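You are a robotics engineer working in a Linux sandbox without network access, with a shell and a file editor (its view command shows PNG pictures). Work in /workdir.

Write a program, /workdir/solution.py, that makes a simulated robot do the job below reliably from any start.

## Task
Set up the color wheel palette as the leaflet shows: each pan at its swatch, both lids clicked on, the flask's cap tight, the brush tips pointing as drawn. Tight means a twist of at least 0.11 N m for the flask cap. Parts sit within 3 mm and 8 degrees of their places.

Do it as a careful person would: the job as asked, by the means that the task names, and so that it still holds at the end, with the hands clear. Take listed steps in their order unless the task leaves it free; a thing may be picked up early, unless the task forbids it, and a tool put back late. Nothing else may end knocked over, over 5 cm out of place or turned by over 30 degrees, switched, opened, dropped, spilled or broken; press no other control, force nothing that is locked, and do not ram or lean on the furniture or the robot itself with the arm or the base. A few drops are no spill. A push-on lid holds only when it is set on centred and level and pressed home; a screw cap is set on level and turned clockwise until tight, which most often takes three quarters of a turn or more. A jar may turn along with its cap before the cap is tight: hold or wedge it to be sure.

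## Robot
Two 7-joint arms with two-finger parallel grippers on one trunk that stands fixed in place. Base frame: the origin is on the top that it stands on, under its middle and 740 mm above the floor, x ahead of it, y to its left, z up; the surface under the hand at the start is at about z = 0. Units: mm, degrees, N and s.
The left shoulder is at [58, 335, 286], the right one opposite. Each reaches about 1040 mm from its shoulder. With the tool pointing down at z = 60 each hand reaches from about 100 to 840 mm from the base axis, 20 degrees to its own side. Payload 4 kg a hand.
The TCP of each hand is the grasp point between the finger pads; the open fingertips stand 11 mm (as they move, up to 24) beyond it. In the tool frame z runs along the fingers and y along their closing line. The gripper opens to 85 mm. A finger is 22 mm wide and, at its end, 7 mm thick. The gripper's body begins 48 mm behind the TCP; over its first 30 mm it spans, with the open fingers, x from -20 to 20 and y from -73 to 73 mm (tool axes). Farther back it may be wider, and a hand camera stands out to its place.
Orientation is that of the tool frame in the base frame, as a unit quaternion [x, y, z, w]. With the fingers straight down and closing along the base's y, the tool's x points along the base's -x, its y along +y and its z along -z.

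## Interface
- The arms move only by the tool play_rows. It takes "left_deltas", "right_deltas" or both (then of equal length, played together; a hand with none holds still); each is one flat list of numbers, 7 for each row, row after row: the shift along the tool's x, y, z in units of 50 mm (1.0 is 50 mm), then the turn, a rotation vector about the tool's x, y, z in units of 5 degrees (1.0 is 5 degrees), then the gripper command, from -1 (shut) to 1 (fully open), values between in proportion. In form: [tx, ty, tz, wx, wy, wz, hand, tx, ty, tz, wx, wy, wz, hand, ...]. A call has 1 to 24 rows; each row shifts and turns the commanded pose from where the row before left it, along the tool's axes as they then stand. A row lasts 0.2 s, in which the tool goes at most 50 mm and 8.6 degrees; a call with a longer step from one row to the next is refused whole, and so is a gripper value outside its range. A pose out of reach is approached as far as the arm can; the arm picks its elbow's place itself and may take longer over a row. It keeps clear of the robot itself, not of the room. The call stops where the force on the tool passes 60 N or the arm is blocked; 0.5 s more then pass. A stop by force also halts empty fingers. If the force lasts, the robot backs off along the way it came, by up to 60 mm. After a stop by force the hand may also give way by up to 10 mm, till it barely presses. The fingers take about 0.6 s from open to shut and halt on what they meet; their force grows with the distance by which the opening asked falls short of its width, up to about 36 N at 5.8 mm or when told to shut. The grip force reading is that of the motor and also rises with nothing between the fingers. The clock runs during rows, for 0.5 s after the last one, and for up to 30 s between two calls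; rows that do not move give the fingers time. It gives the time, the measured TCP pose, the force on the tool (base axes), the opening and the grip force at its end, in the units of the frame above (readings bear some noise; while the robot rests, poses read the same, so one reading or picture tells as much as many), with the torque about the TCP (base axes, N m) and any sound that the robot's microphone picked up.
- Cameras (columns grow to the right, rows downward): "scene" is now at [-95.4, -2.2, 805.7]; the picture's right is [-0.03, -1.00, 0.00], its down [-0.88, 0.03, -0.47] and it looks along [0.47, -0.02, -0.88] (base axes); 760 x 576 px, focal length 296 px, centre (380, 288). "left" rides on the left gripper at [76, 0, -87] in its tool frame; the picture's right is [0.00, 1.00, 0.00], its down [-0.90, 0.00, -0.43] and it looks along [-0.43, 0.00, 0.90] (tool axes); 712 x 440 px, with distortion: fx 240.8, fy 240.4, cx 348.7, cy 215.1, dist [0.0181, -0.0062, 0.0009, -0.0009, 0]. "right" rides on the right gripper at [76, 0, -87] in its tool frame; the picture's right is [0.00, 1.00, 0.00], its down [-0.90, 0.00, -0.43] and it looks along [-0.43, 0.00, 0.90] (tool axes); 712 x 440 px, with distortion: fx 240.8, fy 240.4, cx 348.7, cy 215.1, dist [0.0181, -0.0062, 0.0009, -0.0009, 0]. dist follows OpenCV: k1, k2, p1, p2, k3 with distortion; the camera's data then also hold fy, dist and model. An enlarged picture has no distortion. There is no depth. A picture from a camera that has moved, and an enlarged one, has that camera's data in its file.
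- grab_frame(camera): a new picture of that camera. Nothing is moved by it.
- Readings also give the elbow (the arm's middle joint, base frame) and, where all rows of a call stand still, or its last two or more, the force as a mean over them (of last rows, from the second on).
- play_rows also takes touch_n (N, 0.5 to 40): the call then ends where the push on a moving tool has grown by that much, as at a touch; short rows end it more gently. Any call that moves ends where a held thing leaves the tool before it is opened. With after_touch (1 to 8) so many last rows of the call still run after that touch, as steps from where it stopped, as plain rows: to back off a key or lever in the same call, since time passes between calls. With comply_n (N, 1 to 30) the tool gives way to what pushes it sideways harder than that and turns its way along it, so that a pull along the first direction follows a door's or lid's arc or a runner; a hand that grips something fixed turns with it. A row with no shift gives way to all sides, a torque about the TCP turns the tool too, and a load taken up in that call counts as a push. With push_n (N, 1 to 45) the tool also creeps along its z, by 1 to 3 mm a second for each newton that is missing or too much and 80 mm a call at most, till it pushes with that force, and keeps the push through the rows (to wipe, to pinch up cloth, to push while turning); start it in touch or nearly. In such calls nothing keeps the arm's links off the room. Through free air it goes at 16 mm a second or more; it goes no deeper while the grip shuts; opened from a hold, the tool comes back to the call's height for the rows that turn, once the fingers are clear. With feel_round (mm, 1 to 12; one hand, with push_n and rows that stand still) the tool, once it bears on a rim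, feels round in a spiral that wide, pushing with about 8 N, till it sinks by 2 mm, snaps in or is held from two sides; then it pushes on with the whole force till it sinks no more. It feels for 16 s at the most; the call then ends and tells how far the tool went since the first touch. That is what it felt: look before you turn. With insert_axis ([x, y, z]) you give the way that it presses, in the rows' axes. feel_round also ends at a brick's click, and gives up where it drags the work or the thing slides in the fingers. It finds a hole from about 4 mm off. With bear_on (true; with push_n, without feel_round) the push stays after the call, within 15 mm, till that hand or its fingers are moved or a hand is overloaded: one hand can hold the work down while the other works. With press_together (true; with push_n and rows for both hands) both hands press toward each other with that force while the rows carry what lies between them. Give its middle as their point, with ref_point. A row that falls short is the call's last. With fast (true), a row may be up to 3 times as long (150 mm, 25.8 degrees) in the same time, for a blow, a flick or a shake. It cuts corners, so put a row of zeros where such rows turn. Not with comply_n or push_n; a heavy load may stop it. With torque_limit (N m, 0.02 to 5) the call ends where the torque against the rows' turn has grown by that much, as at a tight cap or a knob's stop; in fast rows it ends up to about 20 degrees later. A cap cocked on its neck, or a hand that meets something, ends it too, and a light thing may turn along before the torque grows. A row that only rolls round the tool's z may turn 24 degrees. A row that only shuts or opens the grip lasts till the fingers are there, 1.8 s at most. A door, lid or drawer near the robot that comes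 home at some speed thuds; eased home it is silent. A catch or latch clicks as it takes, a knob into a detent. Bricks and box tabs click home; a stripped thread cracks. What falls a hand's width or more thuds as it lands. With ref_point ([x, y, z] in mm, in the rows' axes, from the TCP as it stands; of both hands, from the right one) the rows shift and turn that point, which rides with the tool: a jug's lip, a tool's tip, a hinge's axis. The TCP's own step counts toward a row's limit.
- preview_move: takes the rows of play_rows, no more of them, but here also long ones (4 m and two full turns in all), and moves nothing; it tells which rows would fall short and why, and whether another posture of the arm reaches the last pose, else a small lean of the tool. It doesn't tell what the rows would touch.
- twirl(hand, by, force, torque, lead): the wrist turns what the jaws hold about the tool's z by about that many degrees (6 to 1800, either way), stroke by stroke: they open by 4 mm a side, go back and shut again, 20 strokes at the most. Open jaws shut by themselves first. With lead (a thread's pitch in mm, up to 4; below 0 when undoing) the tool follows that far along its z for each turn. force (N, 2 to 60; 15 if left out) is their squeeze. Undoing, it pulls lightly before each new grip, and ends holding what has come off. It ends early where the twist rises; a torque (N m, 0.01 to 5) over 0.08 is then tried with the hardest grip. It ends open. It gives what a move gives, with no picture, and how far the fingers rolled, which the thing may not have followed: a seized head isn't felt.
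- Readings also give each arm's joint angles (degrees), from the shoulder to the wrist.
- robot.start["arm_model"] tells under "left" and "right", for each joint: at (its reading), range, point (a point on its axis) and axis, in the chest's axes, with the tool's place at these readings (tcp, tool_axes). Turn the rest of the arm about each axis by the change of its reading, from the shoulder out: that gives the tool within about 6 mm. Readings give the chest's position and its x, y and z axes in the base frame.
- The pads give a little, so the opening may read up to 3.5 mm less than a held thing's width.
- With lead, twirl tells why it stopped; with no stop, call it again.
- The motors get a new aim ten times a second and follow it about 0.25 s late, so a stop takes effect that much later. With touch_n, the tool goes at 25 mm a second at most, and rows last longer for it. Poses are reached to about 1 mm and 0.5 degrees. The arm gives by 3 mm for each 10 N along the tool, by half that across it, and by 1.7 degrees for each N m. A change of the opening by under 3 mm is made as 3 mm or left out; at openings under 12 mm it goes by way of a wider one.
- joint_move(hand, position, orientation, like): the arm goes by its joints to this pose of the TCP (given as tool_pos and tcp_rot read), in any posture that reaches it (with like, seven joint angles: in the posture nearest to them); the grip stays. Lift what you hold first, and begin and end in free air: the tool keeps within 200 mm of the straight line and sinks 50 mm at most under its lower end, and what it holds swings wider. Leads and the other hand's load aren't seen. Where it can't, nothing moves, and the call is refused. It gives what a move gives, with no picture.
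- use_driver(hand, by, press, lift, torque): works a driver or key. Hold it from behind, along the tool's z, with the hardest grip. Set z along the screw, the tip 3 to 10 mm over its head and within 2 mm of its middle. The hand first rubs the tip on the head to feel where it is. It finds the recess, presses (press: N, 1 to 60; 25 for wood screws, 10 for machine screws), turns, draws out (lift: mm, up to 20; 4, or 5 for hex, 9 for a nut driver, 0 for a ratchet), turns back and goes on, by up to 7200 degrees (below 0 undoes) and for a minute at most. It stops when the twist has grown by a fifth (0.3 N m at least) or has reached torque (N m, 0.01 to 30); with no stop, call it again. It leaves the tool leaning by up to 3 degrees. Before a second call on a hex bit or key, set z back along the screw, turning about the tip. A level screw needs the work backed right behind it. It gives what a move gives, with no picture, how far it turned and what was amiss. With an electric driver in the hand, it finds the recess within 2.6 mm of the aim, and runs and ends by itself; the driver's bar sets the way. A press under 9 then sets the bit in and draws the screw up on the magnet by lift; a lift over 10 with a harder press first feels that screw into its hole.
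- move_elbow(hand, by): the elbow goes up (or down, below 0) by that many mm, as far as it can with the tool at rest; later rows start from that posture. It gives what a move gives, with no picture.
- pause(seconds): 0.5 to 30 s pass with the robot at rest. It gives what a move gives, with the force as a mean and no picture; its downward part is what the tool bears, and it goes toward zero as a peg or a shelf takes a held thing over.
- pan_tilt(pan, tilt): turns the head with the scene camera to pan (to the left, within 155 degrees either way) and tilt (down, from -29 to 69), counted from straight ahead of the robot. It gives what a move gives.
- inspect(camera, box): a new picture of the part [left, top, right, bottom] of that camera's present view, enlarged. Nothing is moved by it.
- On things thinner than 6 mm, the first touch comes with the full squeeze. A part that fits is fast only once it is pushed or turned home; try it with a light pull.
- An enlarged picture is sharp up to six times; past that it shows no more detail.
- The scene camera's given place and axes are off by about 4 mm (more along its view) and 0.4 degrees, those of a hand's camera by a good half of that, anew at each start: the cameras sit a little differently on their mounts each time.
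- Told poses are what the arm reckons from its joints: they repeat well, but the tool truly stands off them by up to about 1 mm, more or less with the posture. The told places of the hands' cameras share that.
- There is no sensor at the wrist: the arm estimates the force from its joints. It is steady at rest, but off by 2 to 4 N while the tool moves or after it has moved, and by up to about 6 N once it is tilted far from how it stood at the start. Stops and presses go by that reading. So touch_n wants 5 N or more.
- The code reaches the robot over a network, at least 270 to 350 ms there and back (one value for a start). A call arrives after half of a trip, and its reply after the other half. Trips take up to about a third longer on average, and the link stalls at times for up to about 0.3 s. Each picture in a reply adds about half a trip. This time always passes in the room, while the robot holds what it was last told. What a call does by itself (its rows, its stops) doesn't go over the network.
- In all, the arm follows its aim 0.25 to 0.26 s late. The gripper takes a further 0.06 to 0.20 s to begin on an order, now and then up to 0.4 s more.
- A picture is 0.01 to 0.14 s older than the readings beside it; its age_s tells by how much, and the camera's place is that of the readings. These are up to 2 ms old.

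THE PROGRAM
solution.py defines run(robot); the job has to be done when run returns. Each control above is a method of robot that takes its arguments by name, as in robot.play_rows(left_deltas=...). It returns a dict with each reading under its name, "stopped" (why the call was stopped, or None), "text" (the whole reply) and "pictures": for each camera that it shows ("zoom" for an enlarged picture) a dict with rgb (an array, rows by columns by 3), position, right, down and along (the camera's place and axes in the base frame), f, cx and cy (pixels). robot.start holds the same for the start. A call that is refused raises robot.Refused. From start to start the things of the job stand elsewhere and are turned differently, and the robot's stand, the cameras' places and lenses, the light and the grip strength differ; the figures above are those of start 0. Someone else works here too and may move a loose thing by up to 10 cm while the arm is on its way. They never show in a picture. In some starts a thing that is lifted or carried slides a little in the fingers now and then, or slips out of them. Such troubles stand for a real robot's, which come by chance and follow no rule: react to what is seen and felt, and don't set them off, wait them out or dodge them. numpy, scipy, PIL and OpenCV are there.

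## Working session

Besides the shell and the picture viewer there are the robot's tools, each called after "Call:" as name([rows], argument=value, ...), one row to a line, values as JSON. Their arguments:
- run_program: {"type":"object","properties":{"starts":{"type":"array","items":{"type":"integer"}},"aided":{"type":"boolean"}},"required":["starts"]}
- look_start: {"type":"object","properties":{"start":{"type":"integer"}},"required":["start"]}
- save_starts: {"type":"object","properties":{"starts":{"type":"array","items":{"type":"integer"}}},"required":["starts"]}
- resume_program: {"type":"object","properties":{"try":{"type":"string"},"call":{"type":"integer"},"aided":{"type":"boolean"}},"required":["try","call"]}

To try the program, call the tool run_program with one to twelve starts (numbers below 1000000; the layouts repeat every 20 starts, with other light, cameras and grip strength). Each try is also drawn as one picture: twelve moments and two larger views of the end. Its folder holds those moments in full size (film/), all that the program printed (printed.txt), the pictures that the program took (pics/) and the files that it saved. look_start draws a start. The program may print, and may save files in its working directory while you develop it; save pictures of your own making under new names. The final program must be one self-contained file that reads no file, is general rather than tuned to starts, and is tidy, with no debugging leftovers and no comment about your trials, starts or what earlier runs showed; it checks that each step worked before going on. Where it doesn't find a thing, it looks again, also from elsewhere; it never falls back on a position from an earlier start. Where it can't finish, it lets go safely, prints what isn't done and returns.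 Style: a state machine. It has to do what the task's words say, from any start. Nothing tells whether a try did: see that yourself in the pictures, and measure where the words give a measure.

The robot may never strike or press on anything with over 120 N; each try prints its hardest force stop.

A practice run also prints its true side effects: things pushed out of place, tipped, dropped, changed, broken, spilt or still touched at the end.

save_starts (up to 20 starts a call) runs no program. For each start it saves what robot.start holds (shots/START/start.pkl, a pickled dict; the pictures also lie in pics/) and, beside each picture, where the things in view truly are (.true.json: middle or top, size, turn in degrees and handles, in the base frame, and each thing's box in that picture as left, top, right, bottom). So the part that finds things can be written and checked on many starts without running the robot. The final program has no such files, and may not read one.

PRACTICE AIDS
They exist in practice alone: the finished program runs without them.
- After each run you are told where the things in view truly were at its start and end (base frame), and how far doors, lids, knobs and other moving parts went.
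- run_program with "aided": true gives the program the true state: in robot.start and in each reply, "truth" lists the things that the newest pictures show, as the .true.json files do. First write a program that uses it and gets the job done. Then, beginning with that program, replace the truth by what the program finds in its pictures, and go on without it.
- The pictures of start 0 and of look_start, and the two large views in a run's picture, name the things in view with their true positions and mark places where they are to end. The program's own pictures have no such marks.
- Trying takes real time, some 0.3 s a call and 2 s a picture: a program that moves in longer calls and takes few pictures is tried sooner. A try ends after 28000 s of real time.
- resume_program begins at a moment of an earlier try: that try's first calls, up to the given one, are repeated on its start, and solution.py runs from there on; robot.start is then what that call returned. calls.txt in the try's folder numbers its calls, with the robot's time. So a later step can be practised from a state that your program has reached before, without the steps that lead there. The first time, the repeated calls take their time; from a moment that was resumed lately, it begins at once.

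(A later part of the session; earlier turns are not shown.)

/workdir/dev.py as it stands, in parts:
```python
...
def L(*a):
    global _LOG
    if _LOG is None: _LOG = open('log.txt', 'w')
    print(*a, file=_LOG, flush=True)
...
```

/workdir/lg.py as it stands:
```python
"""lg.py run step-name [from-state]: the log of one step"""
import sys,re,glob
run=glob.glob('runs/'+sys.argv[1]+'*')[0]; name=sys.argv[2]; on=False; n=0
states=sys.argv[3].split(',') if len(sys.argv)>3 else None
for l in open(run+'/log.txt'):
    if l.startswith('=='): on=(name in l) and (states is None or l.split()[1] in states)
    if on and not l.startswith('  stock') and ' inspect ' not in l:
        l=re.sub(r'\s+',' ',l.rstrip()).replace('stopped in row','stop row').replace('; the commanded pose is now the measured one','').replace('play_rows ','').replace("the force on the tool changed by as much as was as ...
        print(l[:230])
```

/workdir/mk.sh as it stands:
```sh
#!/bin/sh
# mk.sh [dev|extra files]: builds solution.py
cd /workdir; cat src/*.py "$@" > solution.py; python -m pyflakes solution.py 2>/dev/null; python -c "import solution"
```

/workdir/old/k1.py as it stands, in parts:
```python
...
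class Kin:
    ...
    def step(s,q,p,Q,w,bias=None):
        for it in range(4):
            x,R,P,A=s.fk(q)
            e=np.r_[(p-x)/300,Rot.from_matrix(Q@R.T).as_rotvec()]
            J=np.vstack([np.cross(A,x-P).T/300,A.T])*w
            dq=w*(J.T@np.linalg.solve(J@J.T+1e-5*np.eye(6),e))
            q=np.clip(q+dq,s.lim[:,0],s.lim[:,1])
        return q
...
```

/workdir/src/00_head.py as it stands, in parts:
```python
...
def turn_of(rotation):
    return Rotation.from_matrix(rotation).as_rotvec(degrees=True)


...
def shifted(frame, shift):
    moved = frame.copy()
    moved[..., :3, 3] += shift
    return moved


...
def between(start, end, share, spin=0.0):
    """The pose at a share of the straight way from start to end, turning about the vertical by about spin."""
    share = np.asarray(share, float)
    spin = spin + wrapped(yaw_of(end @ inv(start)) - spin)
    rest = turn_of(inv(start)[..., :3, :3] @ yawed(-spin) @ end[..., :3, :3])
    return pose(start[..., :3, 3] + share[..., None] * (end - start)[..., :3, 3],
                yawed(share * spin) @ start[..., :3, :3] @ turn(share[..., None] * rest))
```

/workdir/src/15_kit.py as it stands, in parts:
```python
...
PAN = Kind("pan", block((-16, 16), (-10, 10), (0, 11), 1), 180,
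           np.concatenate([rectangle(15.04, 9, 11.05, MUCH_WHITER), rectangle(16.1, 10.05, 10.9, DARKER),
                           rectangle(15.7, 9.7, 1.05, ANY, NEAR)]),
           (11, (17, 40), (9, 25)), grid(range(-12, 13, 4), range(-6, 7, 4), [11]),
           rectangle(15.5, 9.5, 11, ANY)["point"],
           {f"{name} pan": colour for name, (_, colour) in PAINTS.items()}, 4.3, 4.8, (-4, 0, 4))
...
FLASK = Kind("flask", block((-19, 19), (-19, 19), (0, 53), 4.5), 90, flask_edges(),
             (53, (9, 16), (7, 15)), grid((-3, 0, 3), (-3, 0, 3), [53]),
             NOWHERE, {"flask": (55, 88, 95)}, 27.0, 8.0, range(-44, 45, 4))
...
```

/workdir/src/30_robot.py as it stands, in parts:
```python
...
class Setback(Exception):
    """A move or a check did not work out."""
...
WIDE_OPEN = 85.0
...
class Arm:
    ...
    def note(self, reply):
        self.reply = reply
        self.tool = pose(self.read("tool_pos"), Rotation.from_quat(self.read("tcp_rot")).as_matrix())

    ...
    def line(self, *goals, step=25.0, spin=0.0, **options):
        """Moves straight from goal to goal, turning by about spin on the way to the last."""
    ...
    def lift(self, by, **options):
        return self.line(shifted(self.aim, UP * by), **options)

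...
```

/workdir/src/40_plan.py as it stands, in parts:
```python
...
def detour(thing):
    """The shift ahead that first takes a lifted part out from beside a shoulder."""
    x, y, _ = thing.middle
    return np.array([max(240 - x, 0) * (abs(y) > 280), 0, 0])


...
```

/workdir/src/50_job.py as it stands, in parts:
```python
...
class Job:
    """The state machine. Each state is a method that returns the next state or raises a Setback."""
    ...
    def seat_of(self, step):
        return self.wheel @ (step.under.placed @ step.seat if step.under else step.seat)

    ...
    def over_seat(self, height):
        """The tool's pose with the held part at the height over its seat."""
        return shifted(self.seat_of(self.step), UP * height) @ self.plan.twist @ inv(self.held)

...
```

```bash
cd /workdir; grep -B3 "left the tool" runs/*/log.txt | cut -c1-200; grep -l "left the tool" runs/*/calls.txt runs/*/printed.txt 2>/dev/null
```

```text
runs/013_start2/log.txt-  near [269.43  30.27  24.8 ] yaw 28.1 tilt 13.3 agr 0.99 odd 0.11 moved [0.9 2.7 3.8] 4.7 vs violet who [ 1.3 -0.2 -0.8]
runs/013_start2/log.txt-   #345 play_rows r n1  p[265.2, 30.0, 68.2] F[1.2, -1.7, 0.2] w27.9 t604 
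runs/013_start2/log.txt-   #346 play_rows r n3 {'touch_n': 7.0} p[266.1, 29.4, 57.4] F[2.4, -0.7, 1.8] w27.9 t606 
runs/013_start2/log.txt:   #347 play_rows r n1  p[266.1, 28.9, 59.5] F[1.8, -0.7, 0.4] w0.0 t608 stopped in row 1 (right hand): the held thing left the tool; the commanded pose is now the measured one
runs/013_start2/log.txt:!! SETBACK GRASP stopped in row 1 (right hand): the held thing left the tool; the commanded pose is now the measured one
--
runs/013_start7/log.txt-   #548 play_rows l n1  p[291.5, 45.7, 63.2] F[-8.1, 4.9, 12.9] w0.0 t909 
runs/013_start7/log.txt-!! SETBACK GRASP the fingers did not close on it
runs/013_start7/log.txt-== RECOVER rose pan (real 538 cpu 68)
runs/013_start7/log.txt:   #549 play_rows l n3  p[295.5, 44.3, 117.9] F[0.4, 0.4, -1.0] w0.0 t910 stopped in row 2 (left hand): the held thing left the tool; the commanded pose is now the measured one
runs/013_start7/log.txt:!! SETBACK RECOVER stopped in row 2 (left hand): the held thing left the tool; the commanded pose is now the measured one
--
runs/013_start7/log.txt-   #637 play_rows l n1  p[363.0, 400.5, 35.3] F[1.1, 2.8, -0.5] w19.9 t1056 
runs/013_start7/log.txt-== CARRY black pan (real 616 cpu 75)
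runs/013_start7/log.txt-   #638 play_rows l n4  p[362.8, 399.9, 78.2] F[1.0, 0.6, -0.3] w19.9 t1058 
runs/013_start7/log.txt:   #639 play_rows l n10  p[385.6, 301.8, 77.5] F[-0.1, 2.7, -1.2] w0.0 t1060 stopped in row 5 (left hand): the held thing left the tool; the commanded pose is now the measured 
--
runs/016_start7/log.txt-!! SETBACK SEAT it has slid too far in the fingers
runs/016_start7/log.txt-== RECOVER umber pan (real 233 cpu 27)
runs/016_start7/log.txt-   #303 play_rows l n1  p[353.8, 212.6, 76.9] F[0.2, 0.9, 1.0] w31.9 t514 
runs/016_start7/log.txt:   #304 play_rows l n16  p[199.2, 341.8, 76.6] F[2.3, 2.0, -0.9] w0.0 t516 stopped in row 11 (left hand): the held thing left the tool; the commanded pose is now the measured o
--
runs/019_start102/log.txt-   #229 play_rows l n1  p[445.2, 355.2, 33.8] F[-1.7, 0.6, -0.9] w20.0 t358 
runs/019_start102/log.txt-== CARRY gray pan (real 495 cpu 22)
runs/019_start102/log.txt-   #230 play_rows l n4  p[444.6, 355.6, 77.3] F[-0.8, -0.1, -0.4] w20.0 t360 
runs/019_start102/log.txt:   #231 play_rows l n12  p[425.0, 289.8, 77.5] F[0.2, 0.8, 0.6] w0.0 t362 stopped in row 5 (left hand): the held thing left the tool; the commanded pose is now the measured o
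--
runs/019_start107/log.txt-   #50 play_rows l n1  p[425.6, 347.0, 34.0] F[-1.0, 0.1, -0.3] w33.5 t106 
runs/019_start107/log.txt-   #51 play_rows l n1  p[425.6, 347.0, 33.9] F[-0.7, 0.2, -0.2] w20.0 t107 
runs/019_start107/log.txt-== CARRY orange pan (real 136 cpu 11)
runs/019_start107/log.txt:   #52 play_rows l n4  p[425.2, 347.2, 78.8] F[-1.1, -0.1, -0.2] w0.0 t109 stopped in row 4 (left hand): the held thing left the tool; the commanded pose is now the measured 
--
runs/019_start107/log.txt-   #238 play_rows l n1  p[425.9, 399.5, 33.6] F[-0.5, 0.0, -1.8] w20.0 t405 
runs/019_start107/log.txt-== CARRY gray pan (real 533 cpu 23)
runs/019_start107/log.txt-   #239 play_rows l n4  p[425.6, 399.1, 78.5] F[-0.7, 1.0, -1.6] w20.0 t406 
runs/019_start107/log.txt:   #240 play_rows l n14  p[405.4, 299.9, 77.5] F[-1.6, 0.8, -0.7] w0.0 t409 stopped in row 8 (left hand): the held thing left the tool; the commanded pose is now the measured
runs/013_start2/printed.txt
runs/013_start7/printed.txt
```

```bash
cd /workdir; cat > inj.py <<'EOF'


# ================= dev: deliberate drops (never part of the final file)
_DROPPED = {}; _RNG = [None]
_carry = Job.carry
def _dropping_carry(self):
    arm, plan = self.arm, self.plan
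    if _RNG[0] is None: _RNG[0] = np.random.default_rng(int(abs(arm.robot.start['left_tool_pos'][0] * 10)))
    rng = _RNG[0]
    if self.step.name in _DROPPED or rng.random() > (0.45 if self.step.kind is PAN else 0.3 if self.step.kind is FLASK else 0.6):
        _DROPPED[self.step.name] = 0
        return _carry(self)
    _DROPPED[self.step.name] = 1
    L('== CARRY-DROP', self.step.name)
    arm.lift(plan.height - self.thing.frame[2, 3], step=12)
    arm.line(shifted(arm.aim, detour(self.thing)))
    goal = self.over_seat(plan.height - self.seat_of(self.step)[2, 3])
    count = int(max(norm((goal - arm.aim)[:3, 3]) / 25, abs(plan.spin) / 7)) + 2
    frames = between(arm.aim, goal, np.arange(1, count + 1) / count, plan.spin)
    at = min(int(rng.integers(0, count)), 20); frames = frames[:at + 3]
    steps = inv([arm.aim, *frames[:-1]]) @ frames
    rows = np.column_stack([steps[:, :3, 3] / 50, turn_of(steps[:, :3, :3]) / 5, np.where(np.arange(len(frames)) >= at, 2 * (plan.width + 16) / WIDE_OPEN - 1, -1)])
    arm.note(arm.robot.play_rows(**{f"{arm.side}_deltas": rows.ravel().tolist()}))
    arm.aim, arm.holds, arm.opening = arm.tool, None, plan.width + 16
    L('  DROP', self.step.name, 'at row', at, 'of', count, 'near', frames[at][:3, 3].round(), 'height', plan.height)
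    raise Setback('dropped on purpose')
Job.carry = _dropping_carry
EOF
./mk.sh dev.py inj.py
```

```text
(no output)
```

Call:
run_program(starts=[60,61,62,63,68,69], aided=true)

```text
start 60: the program ran to its end; ended at 1474 s after 808 calls; force stops 0; side effects: none; picture: runs/020_start60/film.png
truly, at the start (base frame, mm): lemon whole pan middle [296.0, 283.0, 12.0], turned 175.0 degrees; ochre whole pan middle [240.0, 247.0, 12.0], turned 3.0 degrees; orange whole pan middle [420.0, 257.0, 12.0], turned 91.0 degrees; scarlet whole pan middle [426.0, 195.0, 12.0], turned -6.0 degrees; rose whole pan middle [349.0, 190.0, 12.0], turned -116.0 degrees; violet whole pan middle [204.0, 371.0, 6.0], turned -98.0 degrees; ultramarine whole pan middle [364.0, 247.0, 12.0], turned 0.0 degrees; turquoise whole pan middle [240.0, 195.0, 12.0], turned 5.0 degrees; sap green whole pan middle [302.0, 195.0, 12.0], turned 0.0 degrees; umber whole pan middle [240.0, 299.0, 12.0], turned 4.0 degrees; gray whole pan middle [412.0, 301.0, 12.0], turned -159.0 degrees; black whole pan middle [351.0, 305.0, 12.0], turned -153.0 degrees; dipper cup middle [240.0, -220.0, 18.0], turned -90.0 degrees; dipper cup middle [155.0, -306.0, 12.0], turned 20.0 degrees; square water flask middle [383.0, -220.0, 33.0], turned -87.0 degrees; red travel brush middle [445.0, -253.0, 23.0], turned -160.0 degrees
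truly, at the end (base frame, mm): lemon whole pan middle [428.0, 24.0, 29.0], turned 180.0 degrees; ochre whole pan middle [416.0, -21.0, 29.0], turned -30.0 degrees; orange whole pan middle [384.0, -53.0, 29.0], turned 120.0 degrees; scarlet whole pan middle [341.0, -64.0, 29.0], turned 90.0 degrees; rose whole pan middle [296.0, -53.0, 29.0], turned -121.0 degrees; violet whole pan middle [264.0, -21.0, 29.0], turned -149.0 degrees; ultramarine whole pan middle [252.0, 23.0, 29.0], turned 0.0 degrees; turquoise whole pan middle [264.0, 68.0, 29.0], turned -30.0 degrees; sap green whole pan middle [296.0, 100.0, 29.0], turned -60.0 degrees; umber whole pan middle [341.0, 112.0, 29.0], turned 90.0 degrees; gray whole pan middle [385.0, 100.0, 29.0], turned -120.0 degrees; black whole pan middle [416.0, 67.0, 29.0], turned -150.0 degrees; dipper cup middle [339.0, 70.0, 35.0], turned -83.0 degrees; dipper cup middle [340.0, -23.0, 35.0], turned -4.0 degrees; square water flask middle [340.0, 23.0, 50.0], turned -91.0 degrees; red travel brush middle [329.0, -117.0, 35.0], turned 47.0 degrees
orange pan, seat: it does not go into its seat
orange pan, seat: it does not go into its seat
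ultramarine pan, grasp: it is not where it was seen
gray pan, carry: dropped on purpose
umber pan, carry: dropped on purpose
sap green pan, carry: dropped on purpose
right cup, carry: dropped on purpose
right cup, seat: it does not go into its seat
left cup's lid, carry: dropped on purpose
left cup's lid, grasp: it lies otherwise than it seemed
right cup's lid, carry: dropped on purpose
green brush, seat: it does not go into its seat
The palette is set up.

start 61: the program ran to its end; ended at 3289 s after 1439 calls; force stops 0; side effects: none; picture: runs/020_start61/film.png
truly, at the start (base frame, mm): lemon whole pan middle [252.0, 347.0, 12.0], turned 4.0 degrees; ochre whole pan middle [190.0, 347.0, 12.0], turned 3.0 degrees; orange whole pan middle [376.0, 347.0, 12.0], turned -3.0 degrees; scarlet whole pan middle [376.0, 295.0, 12.0], turned -6.0 degrees; rose whole pan middle [314.0, 295.0, 12.0], turned 0.0 degrees; violet whole pan middle [257.0, 439.0, 9.0], turned -26.0 degrees; ultramarine whole pan middle [314.0, 347.0, 12.0], turned 0.0 degrees; turquoise whole pan middle [190.0, 295.0, 12.0], turned 5.0 degrees; sap green whole pan middle [252.0, 295.0, 12.0], turned 0.0 degrees; umber whole pan middle [193.0, 433.0, 11.0], turned -54.0 degrees; gray whole pan middle [376.0, 399.0, 12.0], turned 1.0 degrees; black whole pan middle [314.0, 399.0, 12.0], turned 2.0 degrees; dipper cup middle [299.0, -292.0, 12.0], turned 69.0 degrees; dipper cup middle [59.0, -176.0, 12.0], turned -143.0 degrees; square water flask middle [333.0, -120.0, 33.0], turned -87.0 degrees; red travel brush middle [395.0, -153.0, 23.0], turned -160.0 degrees
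truly, at the end (base frame, mm): lemon whole pan middle [378.0, 123.0, 29.0], turned 1.0 degrees; ochre whole pan middle [367.0, 79.0, 29.0], turned -30.0 degrees; orange whole pan middle [334.0, 47.0, 29.0], turned -60.0 degrees; scarlet whole pan middle [290.0, 35.0, 29.0], turned 91.0 degrees; rose whole pan middle [246.0, 46.0, 29.0], turned 60.0 degrees; violet whole pan middle [213.0, 80.0, 29.0], turned -150.0 degrees; ultramarine whole pan middle [202.0, 123.0, 29.0], turned 0.0 degrees; turquoise whole pan middle [214.0, 168.0, 29.0], turned -30.0 degrees; sap green whole pan middle [246.0, 200.0, 29.0], turned -60.0 degrees; umber whole pan middle [289.0, 211.0, 29.0], turned 90.0 degrees; gray whole pan middle [334.0, 199.0, 29.0], turned 60.0 degrees; black whole pan middle [366.0, 167.0, 29.0], turned 30.0 degrees; square water flask middle [290.0, 123.0, 50.0], turned -90.0 degrees; red travel brush middle [278.0, -18.0, 35.0], turned -90.0 degrees; green travel brush middle [283.0, -48.0, 35.0], turned 90.0 degrees; dipper lid middle [289.0, 169.0, 45.0], turned 29.0 degrees
orange pan, carry: dropped on purpose
turquoise pan, carry: dropped on purpose
ultramarine pan, carry: dropped on purpose
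rose pan, carry: dropped on purpose
umber pan, carry: dropped on purpose
umber pan, grasp: it lies otherwise than it seemed
umber pan, grasp: it lies otherwise than it seemed
right cup, carry: dropped on purpose
left cup's lid, carry: dropped on purpose
left cup's lid, grasp: it lies otherwise than it seemed
left cup's lid, grasp: the fingers did not close on it
right cup's lid, carry: dropped on purpose
right cup's lid, grasp: it lies otherwise than it seemed
right cup's lid, grasp: it lies otherwise than it seemed
right cup's lid, grasp: it lies otherwise than it seemed
right cup's lid, grasp: it lies otherwise than it seemed
right cup's lid, grasp: it lies otherwise than it seemed
flask, carry: dropped on purpose
flask's cap, carry: dropped on purpose
flask's cap, seat: it has slid too far in the fingers
flask's cap, screw: it does not get tight on its thread
flask's cap, unscrew: the fingers did not close on it
flask's cap, search: it was not found
flask's cap, search: it was not found
green brush, carry: dropped on purpose
green brush, grasp: it lies otherwise than it seemed
green brush, approach: the fingers cannot get at it
red brush, carry: dropped on purpose
flask's cap, search: it was not found
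flask's cap, search: it was not found
flask's cap, search: it was not found
flask's cap, search: it was not found
Not done: flask's cap.

start 62: the program ran to its end; ended at 4080 s after 1821 calls; force stops 0; side effects: none; picture: runs/020_start62/film.png
truly, at the start (base frame, mm): lemon whole pan middle [315.0, 294.0, 12.0], turned -16.0 degrees; ochre whole pan middle [240.0, 297.0, 12.0], turned 3.0 degrees; orange whole pan middle [426.0, 297.0, 12.0], turned -3.0 degrees; scarlet whole pan middle [426.0, 245.0, 12.0], turned -6.0 degrees; rose whole pan middle [364.0, 245.0, 12.0], turned 0.0 degrees; violet whole pan middle [278.0, 422.0, 6.0], turned 163.0 degrees; ultramarine whole pan middle [364.0, 297.0, 12.0], turned 0.0 degrees; turquoise whole pan middle [240.0, 245.0, 12.0], turned 5.0 degrees; sap green whole pan middle [302.0, 245.0, 12.0], turned 0.0 degrees; umber whole pan middle [217.0, 386.0, 10.0], turned -46.0 degrees; gray whole pan middle [444.0, 356.0, 12.0], turned -172.0 degrees; black whole pan middle [354.0, 355.0, 12.0], turned -167.0 degrees; dipper cup middle [115.0, -161.0, 12.0], turned 63.0 degrees; dipper cup middle [110.0, -252.0, 12.0], turned 102.0 degrees; square water flask middle [383.0, -170.0, 33.0], turned -87.0 degrees; red travel brush middle [445.0, -203.0, 23.0], turned -156.0 degrees
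truly, at the end (base frame, mm): lemon whole pan middle [428.0, 73.0, 29.0], turned 0.0 degrees; ochre whole pan middle [416.0, 30.0, 29.0], turned -30.0 degrees; orange whole pan middle [380.0, 44.0, 33.0], turned -100.0 degrees; scarlet whole pan middle [340.0, -15.0, 29.0], turned 90.0 degrees; rose whole pan middle [296.0, -4.0, 29.0], turned 60.0 degrees; violet whole pan middle [264.0, 29.0, 29.0], turned -151.0 degrees; ultramarine whole pan middle [252.0, 74.0, 29.0], turned 0.0 degrees; turquoise whole pan middle [264.0, 117.0, 29.0], turned -30.0 degrees; sap green whole pan middle [311.0, 215.0, 12.0], turned -30.0 degrees; umber whole pan middle [340.0, 161.0, 29.0], turned -90.0 degrees; gray whole pan middle [384.0, 149.0, 29.0], turned -120.0 degrees; black whole pan middle [416.0, 117.0, 29.0], turned -151.0 degrees; dipper cup middle [340.0, 120.0, 35.0], turned 49.0 degrees; dipper cup middle [340.0, 28.0, 35.0], turned 92.0 degrees; square water flask middle [340.0, 73.0, 50.0], turned -89.0 degrees; red travel brush middle [327.0, -68.0, 35.0], turned 60.0 degrees
ap green pan, approach: the fingers cannot get at it
sap green pan, approach: no hand can bring it to its place
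sap green pan, approach: the fingers cannot get at it
sap green pan, approach: the fingers cannot get at it
sap green pan, approach: the fingers cannot get at it
sap green pan, approach: no hand can bring it to its place
sap green pan, approach: no hand can bring it to its place
left cup, carry: dropped on purpose
left cup's lid, carry: dropped on purpose
left cup's lid, grasp: it lies otherwise than it seemed
left cup's lid, grasp: the fingers did not close on it
left cup's lid, grasp: it lies otherwise than it seemed
left cup's lid, grasp: the fingers did not close on it
left cup's lid, seat: it does not go into its seat
right cup's lid, search: it was not found
right cup's lid, search: it was not found
flask's cap, seat: it has slid too far in the fingers
red brush, carry: dropped on purpose
red brush, seat: it does not go into its seat
orange pan, search: it was not found
orange pan, search: it was not found
sap green pan, approach: no hand can bring it to its place
sap green pan, approach: the fingers cannot get at it
sap green pan, approach: the fingers cannot get at it
sap green pan, approach: no hand can bring it to its place
sap green pan, approach: no hand can bring it to its place
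sap green pan, approach: no hand can bring it to its place
sap green pan, approach: no hand can bring it to its place
sap green pan, approach: the fingers cannot get at it
sap green pan, approach: the fingers cannot get at it
sap green pan, approach: the fingers cannot get at it
sap green pan, approach: the fingers cannot get at it
sap green pan, approach: no hand can bring it to its place
orange pan, search: it was not found
orange pan, search: it was not found
sap green pan, approach: no hand can bring it to its place
sap green pan, approach: the fingers cannot get at it
sap green pan, approach: the fingers cannot get at it
sap green pan, approach: no hand can bring it to its place
sap green pan, approach: the fingers cannot get at it
sap green pan, approach: the fingers cannot get at it
sap green pan, approach: the fingers cannot get at it
sap green pan, approach: the fingers cannot get at it
sap green pan, approach: the fingers cannot get at it
sap green pan, approach: no hand can bring it to its place
sap green pan, approach: no hand can bring it to its place
sap green pan, approach: no hand can bring it to its place
Not done: orange pan, sap green pan.

start 63: the program ran to its end; ended at 6190 s after 2375 calls; force stops 0; side effects: none; picture: runs/020_start63/film.png
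truly, at the start (base frame, mm): lemon whole pan middle [250.0, 317.0, 12.0], turned 159.0 degrees; ochre whole pan middle [190.0, 297.0, 12.0], turned 3.0 degrees; orange whole pan middle [407.0, 302.0, 12.0], turned 17.0 degrees; scarlet whole pan middle [389.0, 248.0, 12.0], turned -32.0 degrees; rose whole pan middle [314.0, 245.0, 12.0], turned 0.0 degrees; violet whole pan middle [260.0, 387.0, 10.0], turned 40.0 degrees; ultramarine whole pan middle [314.0, 297.0, 12.0], turned 0.0 degrees; turquoise whole pan middle [190.0, 245.0, 12.0], turned 5.0 degrees; sap green whole pan middle [252.0, 245.0, 12.0], turned 0.0 degrees; umber whole pan middle [190.0, 349.0, 12.0], turned 4.0 degrees; gray whole pan middle [376.0, 349.0, 12.0], turned 1.0 degrees; black whole pan middle [314.0, 349.0, 12.0], turned 2.0 degrees; dipper cup middle [97.0, -167.0, 12.0], turned -128.0 degrees; dipper cup middle [94.0, -245.0, 12.0], turned 176.0 degrees; square water flask middle [333.0, -170.0, 33.0], turned -87.0 degrees; red travel brush middle [395.0, -203.0, 23.0], turned -160.0 degrees
truly, at the end (base frame, mm): lemon whole pan middle [378.0, 72.0, 29.0], turned -180.0 degrees; ochre whole pan middle [223.0, 340.0, 12.0], turned 71.0 degrees; orange whole pan middle [335.0, -3.0, 29.0], turned 120.0 degrees; scarlet whole pan middle [291.0, -16.0, 29.0], turned -90.0 degrees; rose whole pan middle [246.0, -4.0, 29.0], turned 60.0 degrees; violet whole pan middle [214.0, 29.0, 29.0], turned 30.0 degrees; ultramarine whole pan middle [202.0, 73.0, 29.0], turned 0.0 degrees; turquoise whole pan middle [199.0, 219.0, 16.0], turned 13.0 degrees; sap green whole pan middle [247.0, 149.0, 29.0], turned -60.0 degrees; umber whole pan middle [290.0, 160.0, 29.0], turned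 -90.0 degrees; gray whole pan middle [335.0, 149.0, 29.0], turned 60.0 degrees; black whole pan middle [367.0, 117.0, 29.0], turned 30.0 degrees; dipper cup middle [264.0, 31.0, 38.0], turned 76.0 degrees; dipper cup middle [290.0, 119.0, 35.0], turned 86.0 degrees; square water flask middle [290.0, 73.0, 50.0], turned -180.0 degrees; red travel brush middle [278.0, -68.0, 35.0], turned 48.0 degrees
scarlet pan, carry: dropped on purpose
orange pan, grasp: it is not where it was seen
orange pan, seat: it does not go into its seat
orange pan, seat: it does not go into its seat
orange pan, recover: it slipped out of the fingers
ochre pan, carry: it slipped out of the fingers
a view is left out: there is no clear way for the arm
ochre pan, search: it was not found
ochre pan, search: it was not found
turquoise pan, carry: dropped on purpose
turquoise pan, search: it was not found
turquoise pan, search: it was not found
violet pan, carry: dropped on purpose
violet pan, seat: it does not go into its seat
umber pan, grasp: the fingers met something
sap green pan, seat: it has slid too far in the fingers
left cup, carry: dropped on purpose
left cup, seat: it does not show in the fingers
right cup, search: it was not found
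a view is left out: there is no clear way for the arm
a view is left out: there is no clear way for the arm
a view is left out: a pose is out of reach
right cup, search: it was not found
left cup's lid, carry: dropped on purpose
left cup's lid, grasp: it lies otherwise than it seemed
flask, seat: it does not go into its seat
flask's cap, carry: dropped on purpose
ochre pan, search: it was not found
a view is left out: there is no clear way for the arm
a view is left out: there is no clear way for the arm
a view is left out: a pose is out of reach
ochre pan, search: it was not found
turquoise pan, search: it was not found
turquoise pan, search: it was not found
right cup, search: it was not found
right cup, search: it was not found
ochre pan, search: it was not found
ochre pan, search: it was not found
turquoise pan, search: it was not found
turquoise pan, search: it was not found
right cup, search: it was not found
right cup, search: it was not found
Not done: ochre pan, turquoise pan, right cup, right cup's lid.

start 68: the program ran to its end; ended at 2074 s after 1098 calls; force stops 0; side effects: none; picture: runs/020_start68/film.png
truly, at the start (base frame, mm): lemon whole pan middle [302.0, 147.0, 12.0], turned 4.0 degrees; ochre whole pan middle [235.0, 168.0, 12.0], turned -175.0 degrees; orange whole pan middle [412.0, 161.0, 12.0], turned 20.0 degrees; scarlet whole pan middle [426.0, 95.0, 12.0], turned -6.0 degrees; rose whole pan middle [364.0, 95.0, 12.0], turned 0.0 degrees; violet whole pan middle [328.0, 273.0, 6.0], turned -109.0 degrees; ultramarine whole pan middle [364.0, 147.0, 12.0], turned 0.0 degrees; turquoise whole pan middle [240.0, 95.0, 12.0], turned 5.0 degrees; sap green whole pan middle [302.0, 95.0, 12.0], turned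 0.0 degrees; umber whole pan middle [232.0, 289.0, 6.0], turned 47.0 degrees; gray whole pan middle [426.0, 199.0, 12.0], turned 1.0 degrees; black whole pan middle [364.0, 199.0, 12.0], turned 2.0 degrees; dipper cup middle [181.0, -313.0, 12.0], turned -48.0 degrees; dipper cup middle [166.0, -455.0, 12.0], turned -152.0 degrees; square water flask middle [383.0, -320.0, 33.0], turned -87.0 degrees; red travel brush middle [445.0, -353.0, 23.0], turned -155.0 degrees
truly, at the end (base frame, mm): lemon whole pan middle [429.0, -77.0, 29.0], turned 0.0 degrees; ochre whole pan middle [416.0, -122.0, 29.0], turned 150.0 degrees; orange whole pan middle [384.0, -153.0, 29.0], turned -60.0 degrees; scarlet whole pan middle [339.0, -165.0, 29.0], turned 90.0 degrees; rose whole pan middle [296.0, -153.0, 29.0], turned 60.0 degrees; violet whole pan middle [263.0, -121.0, 29.0], turned -150.0 degrees; ultramarine whole pan middle [252.0, -78.0, 29.0], turned 0.0 degrees; turquoise whole pan middle [263.0, -33.0, 29.0], turned -30.0 degrees; sap green whole pan middle [296.0, -1.0, 29.0], turned -60.0 degrees; umber whole pan middle [339.0, 11.0, 29.0], turned 90.0 degrees; gray whole pan middle [384.0, -1.0, 29.0], turned 60.0 degrees; black whole pan middle [416.0, -34.0, 29.0], turned 30.0 degrees; dipper cup middle [339.0, -31.0, 35.0], turned -29.0 degrees; dipper cup middle [340.0, -124.0, 35.0], turned -178.0 degrees; square water flask middle [340.0, -77.0, 50.0], turned -91.0 degrees; red travel brush middle [328.0, -218.0, 36.0], turned -112.0 degrees
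dropped on purpose
black pan, carry: dropped on purpose
black pan, seat: it does not go into its seat
gray pan, carry: dropped on purpose
gray pan, seat: it does not go into its seat
sap green pan, carry: dropped on purpose
left cup, carry: dropped on purpose
right cup, carry: dropped on purpose
left cup's lid, carry: dropped on purpose
right cup's lid, carry: dropped on purpose
flask's cap, carry: dropped on purpose
green brush, carry: dropped on purpose
green brush, approach: no hand can bring it to its place
green brush, approach: no hand can bring it to its place
green brush, approach: the fingers cannot get at it
green brush, approach: no hand can bring it to its place
green brush, approach: no hand can bring it to its place
green brush, approach: the fingers cannot get at it
green brush, approach: no hand can bring it to its place
green brush, approach: no hand can bring it to its place
green brush, approach: the fingers cannot get at it
green brush, approach: no hand can bring it to its place
green brush, approach: the fingers cannot get at it
red brush, verify: it does not sit in its seat
green brush, approach: no hand can bring it to its place
green brush, approach: the fingers cannot get at it
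green brush, approach: no hand can bring it to its place
green brush, approach: no hand can bring it to its place
green brush, approach: no hand can bring it to its place
green brush, approach: no hand can bring it to its place
green brush, approach: no hand can bring it to its place
green brush, approach: no hand can bring it to its place
green brush, approach: no hand can bring it to its place
green brush, approach: no hand can bring it to its place
green brush, approach: no hand can bring it to its place
green brush, approach: no hand can bring it to its place
green brush, approach: no hand can bring it to its place
green brush, approach: no hand can bring it to its place
green brush, approach: no hand can bring it to its place
green brush, approach: no hand can bring it to its place
green brush, approach: no hand can bring it to its place
green brush, approach: no hand can bring it to its place
green brush, approach: no hand can bring it to its place
green brush, approach: no hand can bring it to its place
green brush, approach: no hand can bring it to its place
green brush, approach: no hand can bring it to its place
green brush, approach: no hand can bring it to its place
green brush, approach: no hand can bring it to its place
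Not done: green brush.

start 69: the program ran to its end; ended at 1231 s after 637 calls; force stops 0; side effects: none; picture: runs/020_start69/film.png
truly, at the start (base frame, mm): lemon whole pan middle [302.0, 347.0, 12.0], turned 4.0 degrees; ochre whole pan middle [204.0, 346.0, 11.0], turned 57.0 degrees; orange whole pan middle [426.0, 347.0, 12.0], turned -3.0 degrees; scarlet whole pan middle [426.0, 295.0, 12.0], turned -6.0 degrees; rose whole pan middle [364.0, 295.0, 12.0], turned 0.0 degrees; violet whole pan middle [302.0, 399.0, 12.0], turned -6.0 degrees; ultramarine whole pan middle [364.0, 347.0, 12.0], turned 0.0 degrees; turquoise whole pan middle [240.0, 295.0, 12.0], turned 5.0 degrees; sap green whole pan middle [302.0, 295.0, 12.0], turned 0.0 degrees; umber whole pan middle [233.0, 422.0, 12.0], turned -5.0 degrees; gray whole pan middle [426.0, 399.0, 12.0], turned 1.0 degrees; black whole pan middle [364.0, 399.0, 12.0], turned 2.0 degrees; dipper cup middle [140.0, -131.0, 12.0], turned -153.0 degrees; dipper cup middle [117.0, -202.0, 12.0], turned -147.0 degrees; square water flask middle [383.0, -120.0, 33.0], turned -87.0 degrees; red travel brush middle [445.0, -153.0, 23.0], turned -162.0 degrees
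truly, at the end (base frame, mm): lemon whole pan middle [428.0, 124.0, 29.0], turned 0.0 degrees; ochre whole pan middle [417.0, 79.0, 29.0], turned 150.0 degrees; orange whole pan middle [385.0, 47.0, 29.0], turned -60.0 degrees; scarlet whole pan middle [341.0, 35.0, 29.0], turned 90.0 degrees; rose whole pan middle [297.0, 46.0, 29.0], turned 60.0 degrees; violet whole pan middle [264.0, 79.0, 29.0], turned 30.0 degrees; ultramarine whole pan middle [253.0, 124.0, 29.0], turned 0.0 degrees; turquoise whole pan middle [263.0, 167.0, 29.0], turned -30.0 degrees; sap green whole pan middle [297.0, 199.0, 29.0], turned -60.0 degrees; umber whole pan middle [341.0, 211.0, 29.0], turned 91.0 degrees; gray whole pan middle [384.0, 200.0, 29.0], turned 60.0 degrees; black whole pan middle [417.0, 168.0, 29.0], turned 30.0 degrees; dipper cup middle [340.0, 170.0, 35.0], turned -151.0 degrees; dipper cup middle [340.0, 77.0, 35.0], turned -163.0 degrees; square water flask middle [340.0, 124.0, 50.0], turned -90.0 degrees; red travel brush middle [328.0, -17.0, 35.0], turned 53.0 degrees
orange pan, carry: dropped on purpose
ochre pan, carry: dropped on purpose
turquoise pan, carry: dropped on purpose
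ultramarine pan, grasp: it is not where it was seen
violet pan, carry: dropped on purpose
right cup, carry: dropped on purpose
left cup's lid, carry: dropped on purpose
left cup's lid, approach: no hand can bring it to its place
The palette is set up.
```

```bash
cd /workdir; python lg.py 020_start60 "orange" SEAT 2>/dev/null | cut -c1-150 | head -64; python lg.py 020_start68 "black" SEAT 2>/dev/null | cut -c1-150 | head -30
```

```text
== SEAT orange pan (real 87 cpu 17)
 held [ 0.38 0.69 28.6 ] dr [ 0.1 -0.3 -0.1] d [0.79 0.69 0.11] agr 0.89
 wheel [340.49 24.31 23.52] yaw 0.1 tilt 0.0 agr 0.95
 off seat [ 0.61 -0.6 25.05] r[-0.7 -0.4 -0.3]
 #55 l n1 p[384.5, -52.7, 63.1] F[0.8, -0.1, -0.1] w19.6 t110
 #56 l n3 p[384.5, -50.5, 58.7] F[-0.3, -1.7, 0.5] w19.6 t111
 held [ 0.42 0.69 28.59] dr [ 0.2 -0.2 -0.1] d [0.83 0.69 0.11] agr 0.99
 wheel [340.37 24.24 23.56] yaw 0.2 tilt 0.1 agr 0.93
 off seat [ 1.18 -1.26 7.18] r[-0.1 -0.1 -0.3]
 #58 l n1 p[384.5, -52.4, 63.3] F[-1.3, 1.2, -1.1] w19.6 t113
 #59 l n3 p[384.6, -50.4, 58.4] F[0.2, -2.0, -0.8] w19.6 t114
 held [ 0.43 0.67 28.59] dr [ 0.2 -0.2 -0.1] d [0.84 0.67 0.1 ] agr 0.97
 wheel [340.29 24.19 23.51] yaw 0.2 tilt 0.0 agr 0.95
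 off seat [ 1.08 -1.86 7.22] r[-0.2 -0.1 -0.4]
 #61 l n1 p[384.0, -52.9, 63.6] F[1.9, -1.7, -2.3] w19.6 t116
 #62 l n3 p[385.4, -51.0, 58.9] F[-0.3, -0.4, 1.1] w19.6 t118
 held [ 0.42 0.69 28.58] dr [ 0.2 -0.3 -0.1] d [0.82 0.69 0.09] agr 0.95
 wheel [340.31 24. 23.37] yaw 0.2 tilt 0.0 agr 0.96
 off seat [ 0.44 -1.6 7.36] r[-0.2 -0.1 -0.3]
 #64 l n1 p[383.5, -52.4, 63.0] F[2.0, -0.4, -1.5] w19.6 t119
 #65 l n3 p[385.1, -51.1, 58.6] F[1.0, -0.6, -0.5] w19.6 t121
 held [ 0.42 0.66 28.58] dr [ 0.3 -0.2 -0.1] d [0.83 0.66 0.1 ] agr 0.99
 wheel [340.39 24.04 23.35] yaw 0.2 tilt 0.0 agr 0.95
 off seat [ 0.48 -1.67 6.98] r[-0.2 -0.1 -0.4]
 #67 l n1 p[384.2, -52.1, 63.2] F[-0.1, -0.1, -1.4] w19.6 t123
 #68 l n3 p[385.1, -50.8, 59.2] F[1.1, -0.7, -1.0] w19.6 t124
 held [ 0.43 0.66 28.58] dr [ 0.3 -0.2 -0.1] d [0.84 0.66 0.09] agr 0.97
 wheel [340.39 24.06 23.43] yaw 0.2 tilt 0.0 agr 0.96
 off seat [ 0.67 -1.7 7.4 ] r[-0.3 -0.1 -0.4]
 #70 l n1 p[384.2, -52.3, 63.5] F[1.2, -0.9, -0.4] w19.6 t126
 #71 l n3 p[384.4, -51.3, 58.7] F[0.7, -1.6, -0.3] w19.6 t127
 held [ 0.41 0.65 28.58] dr [ 0.3 -0.3 -0.1] d [0.82 0.65 0.1 ] agr 0.98
 wheel [340.32 24.05 23.41] yaw 0.2 tilt 0.0 agr 0.95
 off seat [ 0.65 -1.18 7.31] r[-0.3 -0.1 -0.4]
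 #73 l n1 p[383.9, -52.6, 63.5] F[1.4, 0.0, -1.1] w19.6 t129
 #74 l n3 p[385.1, -51.0, 59.1] F[0.8, -0.4, -1.1] w19.6 t130
 held [ 0.41 0.64 28.59] dr [ 0.3 -0.3 -0.1] d [0.82 0.64 0.1 ] agr 0.99
 wheel [340.38 24.05 23.35] yaw 0.2 tilt 0.0 agr 0.95
 off seat [ 0.72 -1.81 7.56] r[-0.3 -0.1 -0.4]
 #76 l n1 p[384.8, -53.0, 63.2] F[0.8, -0.2, -1.4] w19.6 t132
 #77 l n3 p[384.3, -51.0, 59.1] F[0.3, -0.1, -0.7] w19.6 t134
 held [ 0.43 0.65 28.57] dr [ 0.4 -0.2 -0.1] d [0.83 0.65 0.09] agr 0.99
 wheel [340.48 24.32 23.44] yaw 0.2 tilt 0.0 agr 0.99
 off seat [ 0.91 -1.11 7.41] r[-0.3 -0.1 -0.4]
 #79 l n1 p[384.4, -53.0, 63.7] F[0.7, 0.1, -0.5] w19.6 t135
 #80 l n3 p[385.2, -50.4, 59.1] F[1.6, 0.2, -2.2] w19.6 t137
 held [ 0.43 0.64 28.58] dr [ 0.4 -0.2 -0. ] d [0.84 0.64 0.09] agr 0.97
 wheel [340.4 24.12 23.42] yaw 0.2 tilt 0.0 agr 0.95
 off seat [ 1.04 -2.04 7.85] r[-0.3 -0.1 -0.4]
 #82 l n1 p[384.2, -52.5, 63.0] F[1.2, -0.5, -2.3] w19.6 t138
 #83 l n3 p[385.3, -51.1, 59.2] F[0.3, 1.0, -0.2] w19.6 t140
!! SETBACK SEAT it does not go into its seat
== SEAT orange pan (real 148 cpu 23)
 held [-0.61 0.69 28.3 ] dr [-0.1 -0.1 0. ] d [-1.12 0.69 0.02] agr 0.88
 wheel [340.26 24.39 23.29] yaw 0.0 tilt 0.0 agr 0.97
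 off seat [-1.05 1.31 26.41] r[-0. 0.1 0.6]
 #108 l n1 p[384.6, -53.6, 63.4] F[0.6, 1.3, -1.7] w19.6 t197
 #109 l n3 p[385.9, -51.9, 59.7] F[0.8, -0.7, -0.5] w19.6 t198
 held [-0.65 0.73 28.37] dr [-0.1 -0. 0. ] d [-1.16 0.73 0.09] agr 0.98
 wheel [340.39 24.21 23.24] yaw 0.2 tilt 0.1 agr 0.94
 off seat [-0.43 1.8 8.55] r[-0.1 0.1 0. ]
 #111 l n1 p[383.9, -53.6, 64.0] F[1.3, -0.2, -1.1] w19.6 t200
 #112 l n3 p[385.5, -52.1, 59.6] F[0.0, -1.2, 0.1] w19.6 t202
 held [-0.59 0.69 28.28] dr [-0.1 -0. 0.1] d [-1.09 0.69 0. ] agr 0.95
== SEAT black pan (real 406 cpu 61)
 held [ 1.8 0.44 28.97] dr [ 0.1 0.1 -0.1] d [1.59 0.44 0.37] agr 0.90
 wheel [339.02 -77.07 23.26] yaw 0.0 tilt 0.1 agr 1.00
 off seat [ 0.43 0.69 25.76] r[ 0.2 -0.1 -0. ]
 #328 l n1 p[415.5, -33.4, 63.1] F[-0.1, -3.1, 1.3] w20.1 t567
 #329 l n3 p[413.0, -34.0, 59.6] F[0.4, -3.1, 1.6] w20.1 t568
 held [ 1.72 0.43 29.06] dr [ 0.1 0. -0. ] d [1.51 0.43 0.46] agr 0.93
 wheel [338.97 -77.38 23.13] yaw 0.0 tilt 0.1 agr 0.97
 off seat [-1.77 0.91 7.67] r[ 0.2 -0. -0.1]
 #331 l n1 p[415.6, -33.5, 63.6] F[0.4, -3.1, 1.7] w20.1 t570
 #332 l n3 p[413.2, -33.8, 59.5] F[1.1, -2.2, 2.4] w20.1 t572
 held [ 1.71 0.45 29.11] dr [ 0. 0.1 -0. ] d [1.5 0.45 0.52] agr 0.89
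 wheel [339.01 -77.32 23.14] yaw 0.0 tilt 0.0 agr 1.00
 off seat [-1.41 0.84 7.61] r[ 0.2 -0. -0.1]
 #334 l n1 p[414.7, -33.5, 63.9] F[1.1, -2.1, 0.3] w20.1 t574
 #335 l n3 p[413.5, -34.1, 59.6] F[1.9, -0.9, 0.9] w20.1 t575
 held [ 1.66 0.44 29.15] dr [ 0. 0. -0.] d [1.45 0.44 0.55] agr 0.92
 wheel [338.99 -77.3 23.23] yaw 0.0 tilt 0.1 agr 0.98
 off seat [-1.21 0.57 7.77] r[ 0.1 0. -0.1]
 #337 l n1 p[415.2, -33.8, 64.2] F[0.7, -0.5, -0.2] w20.1 t577
 #338 l n3 p[413.4, -33.9, 60.3] F[0.9, -1.3, 0.5] w20.1 t579
 held [ 1.65 0.44 29.15] dr [ 0. -0.1 0. ] d [1.44 0.44 0.55] agr 0.97
 wheel [338.89 -77.31 23.21] yaw 0.0 tilt 0.1 agr 0.98
 off seat [-1.53 0.65 8.27] r[ 0.1 0.1 -0.2]
 #340 l n1 p[415.3, -33.6, 64.5] F[1.6, -0.3, -0.8] w20.1 t580
 #341 l n3 p[413.1, -33.9, 60.0] F[1.9, -0.4, -0.9] w20.1 t582
 held [ 1.63 0.44 29.17] dr [ 0. -0.2 0. ] d [1.42 0.44 0.57] agr 0.98
 wheel [338.99 -77.34 23.2 ] yaw 0.0 tilt 0.1 agr 0.98
 off seat [-1.71 0.77 7.89] r[ 0.1 0.2 -0.2]
 #343 l n1 p[415.4, -33.6, 64.6] F[1.2, -0.2, -1.5] w20.1 t584
```

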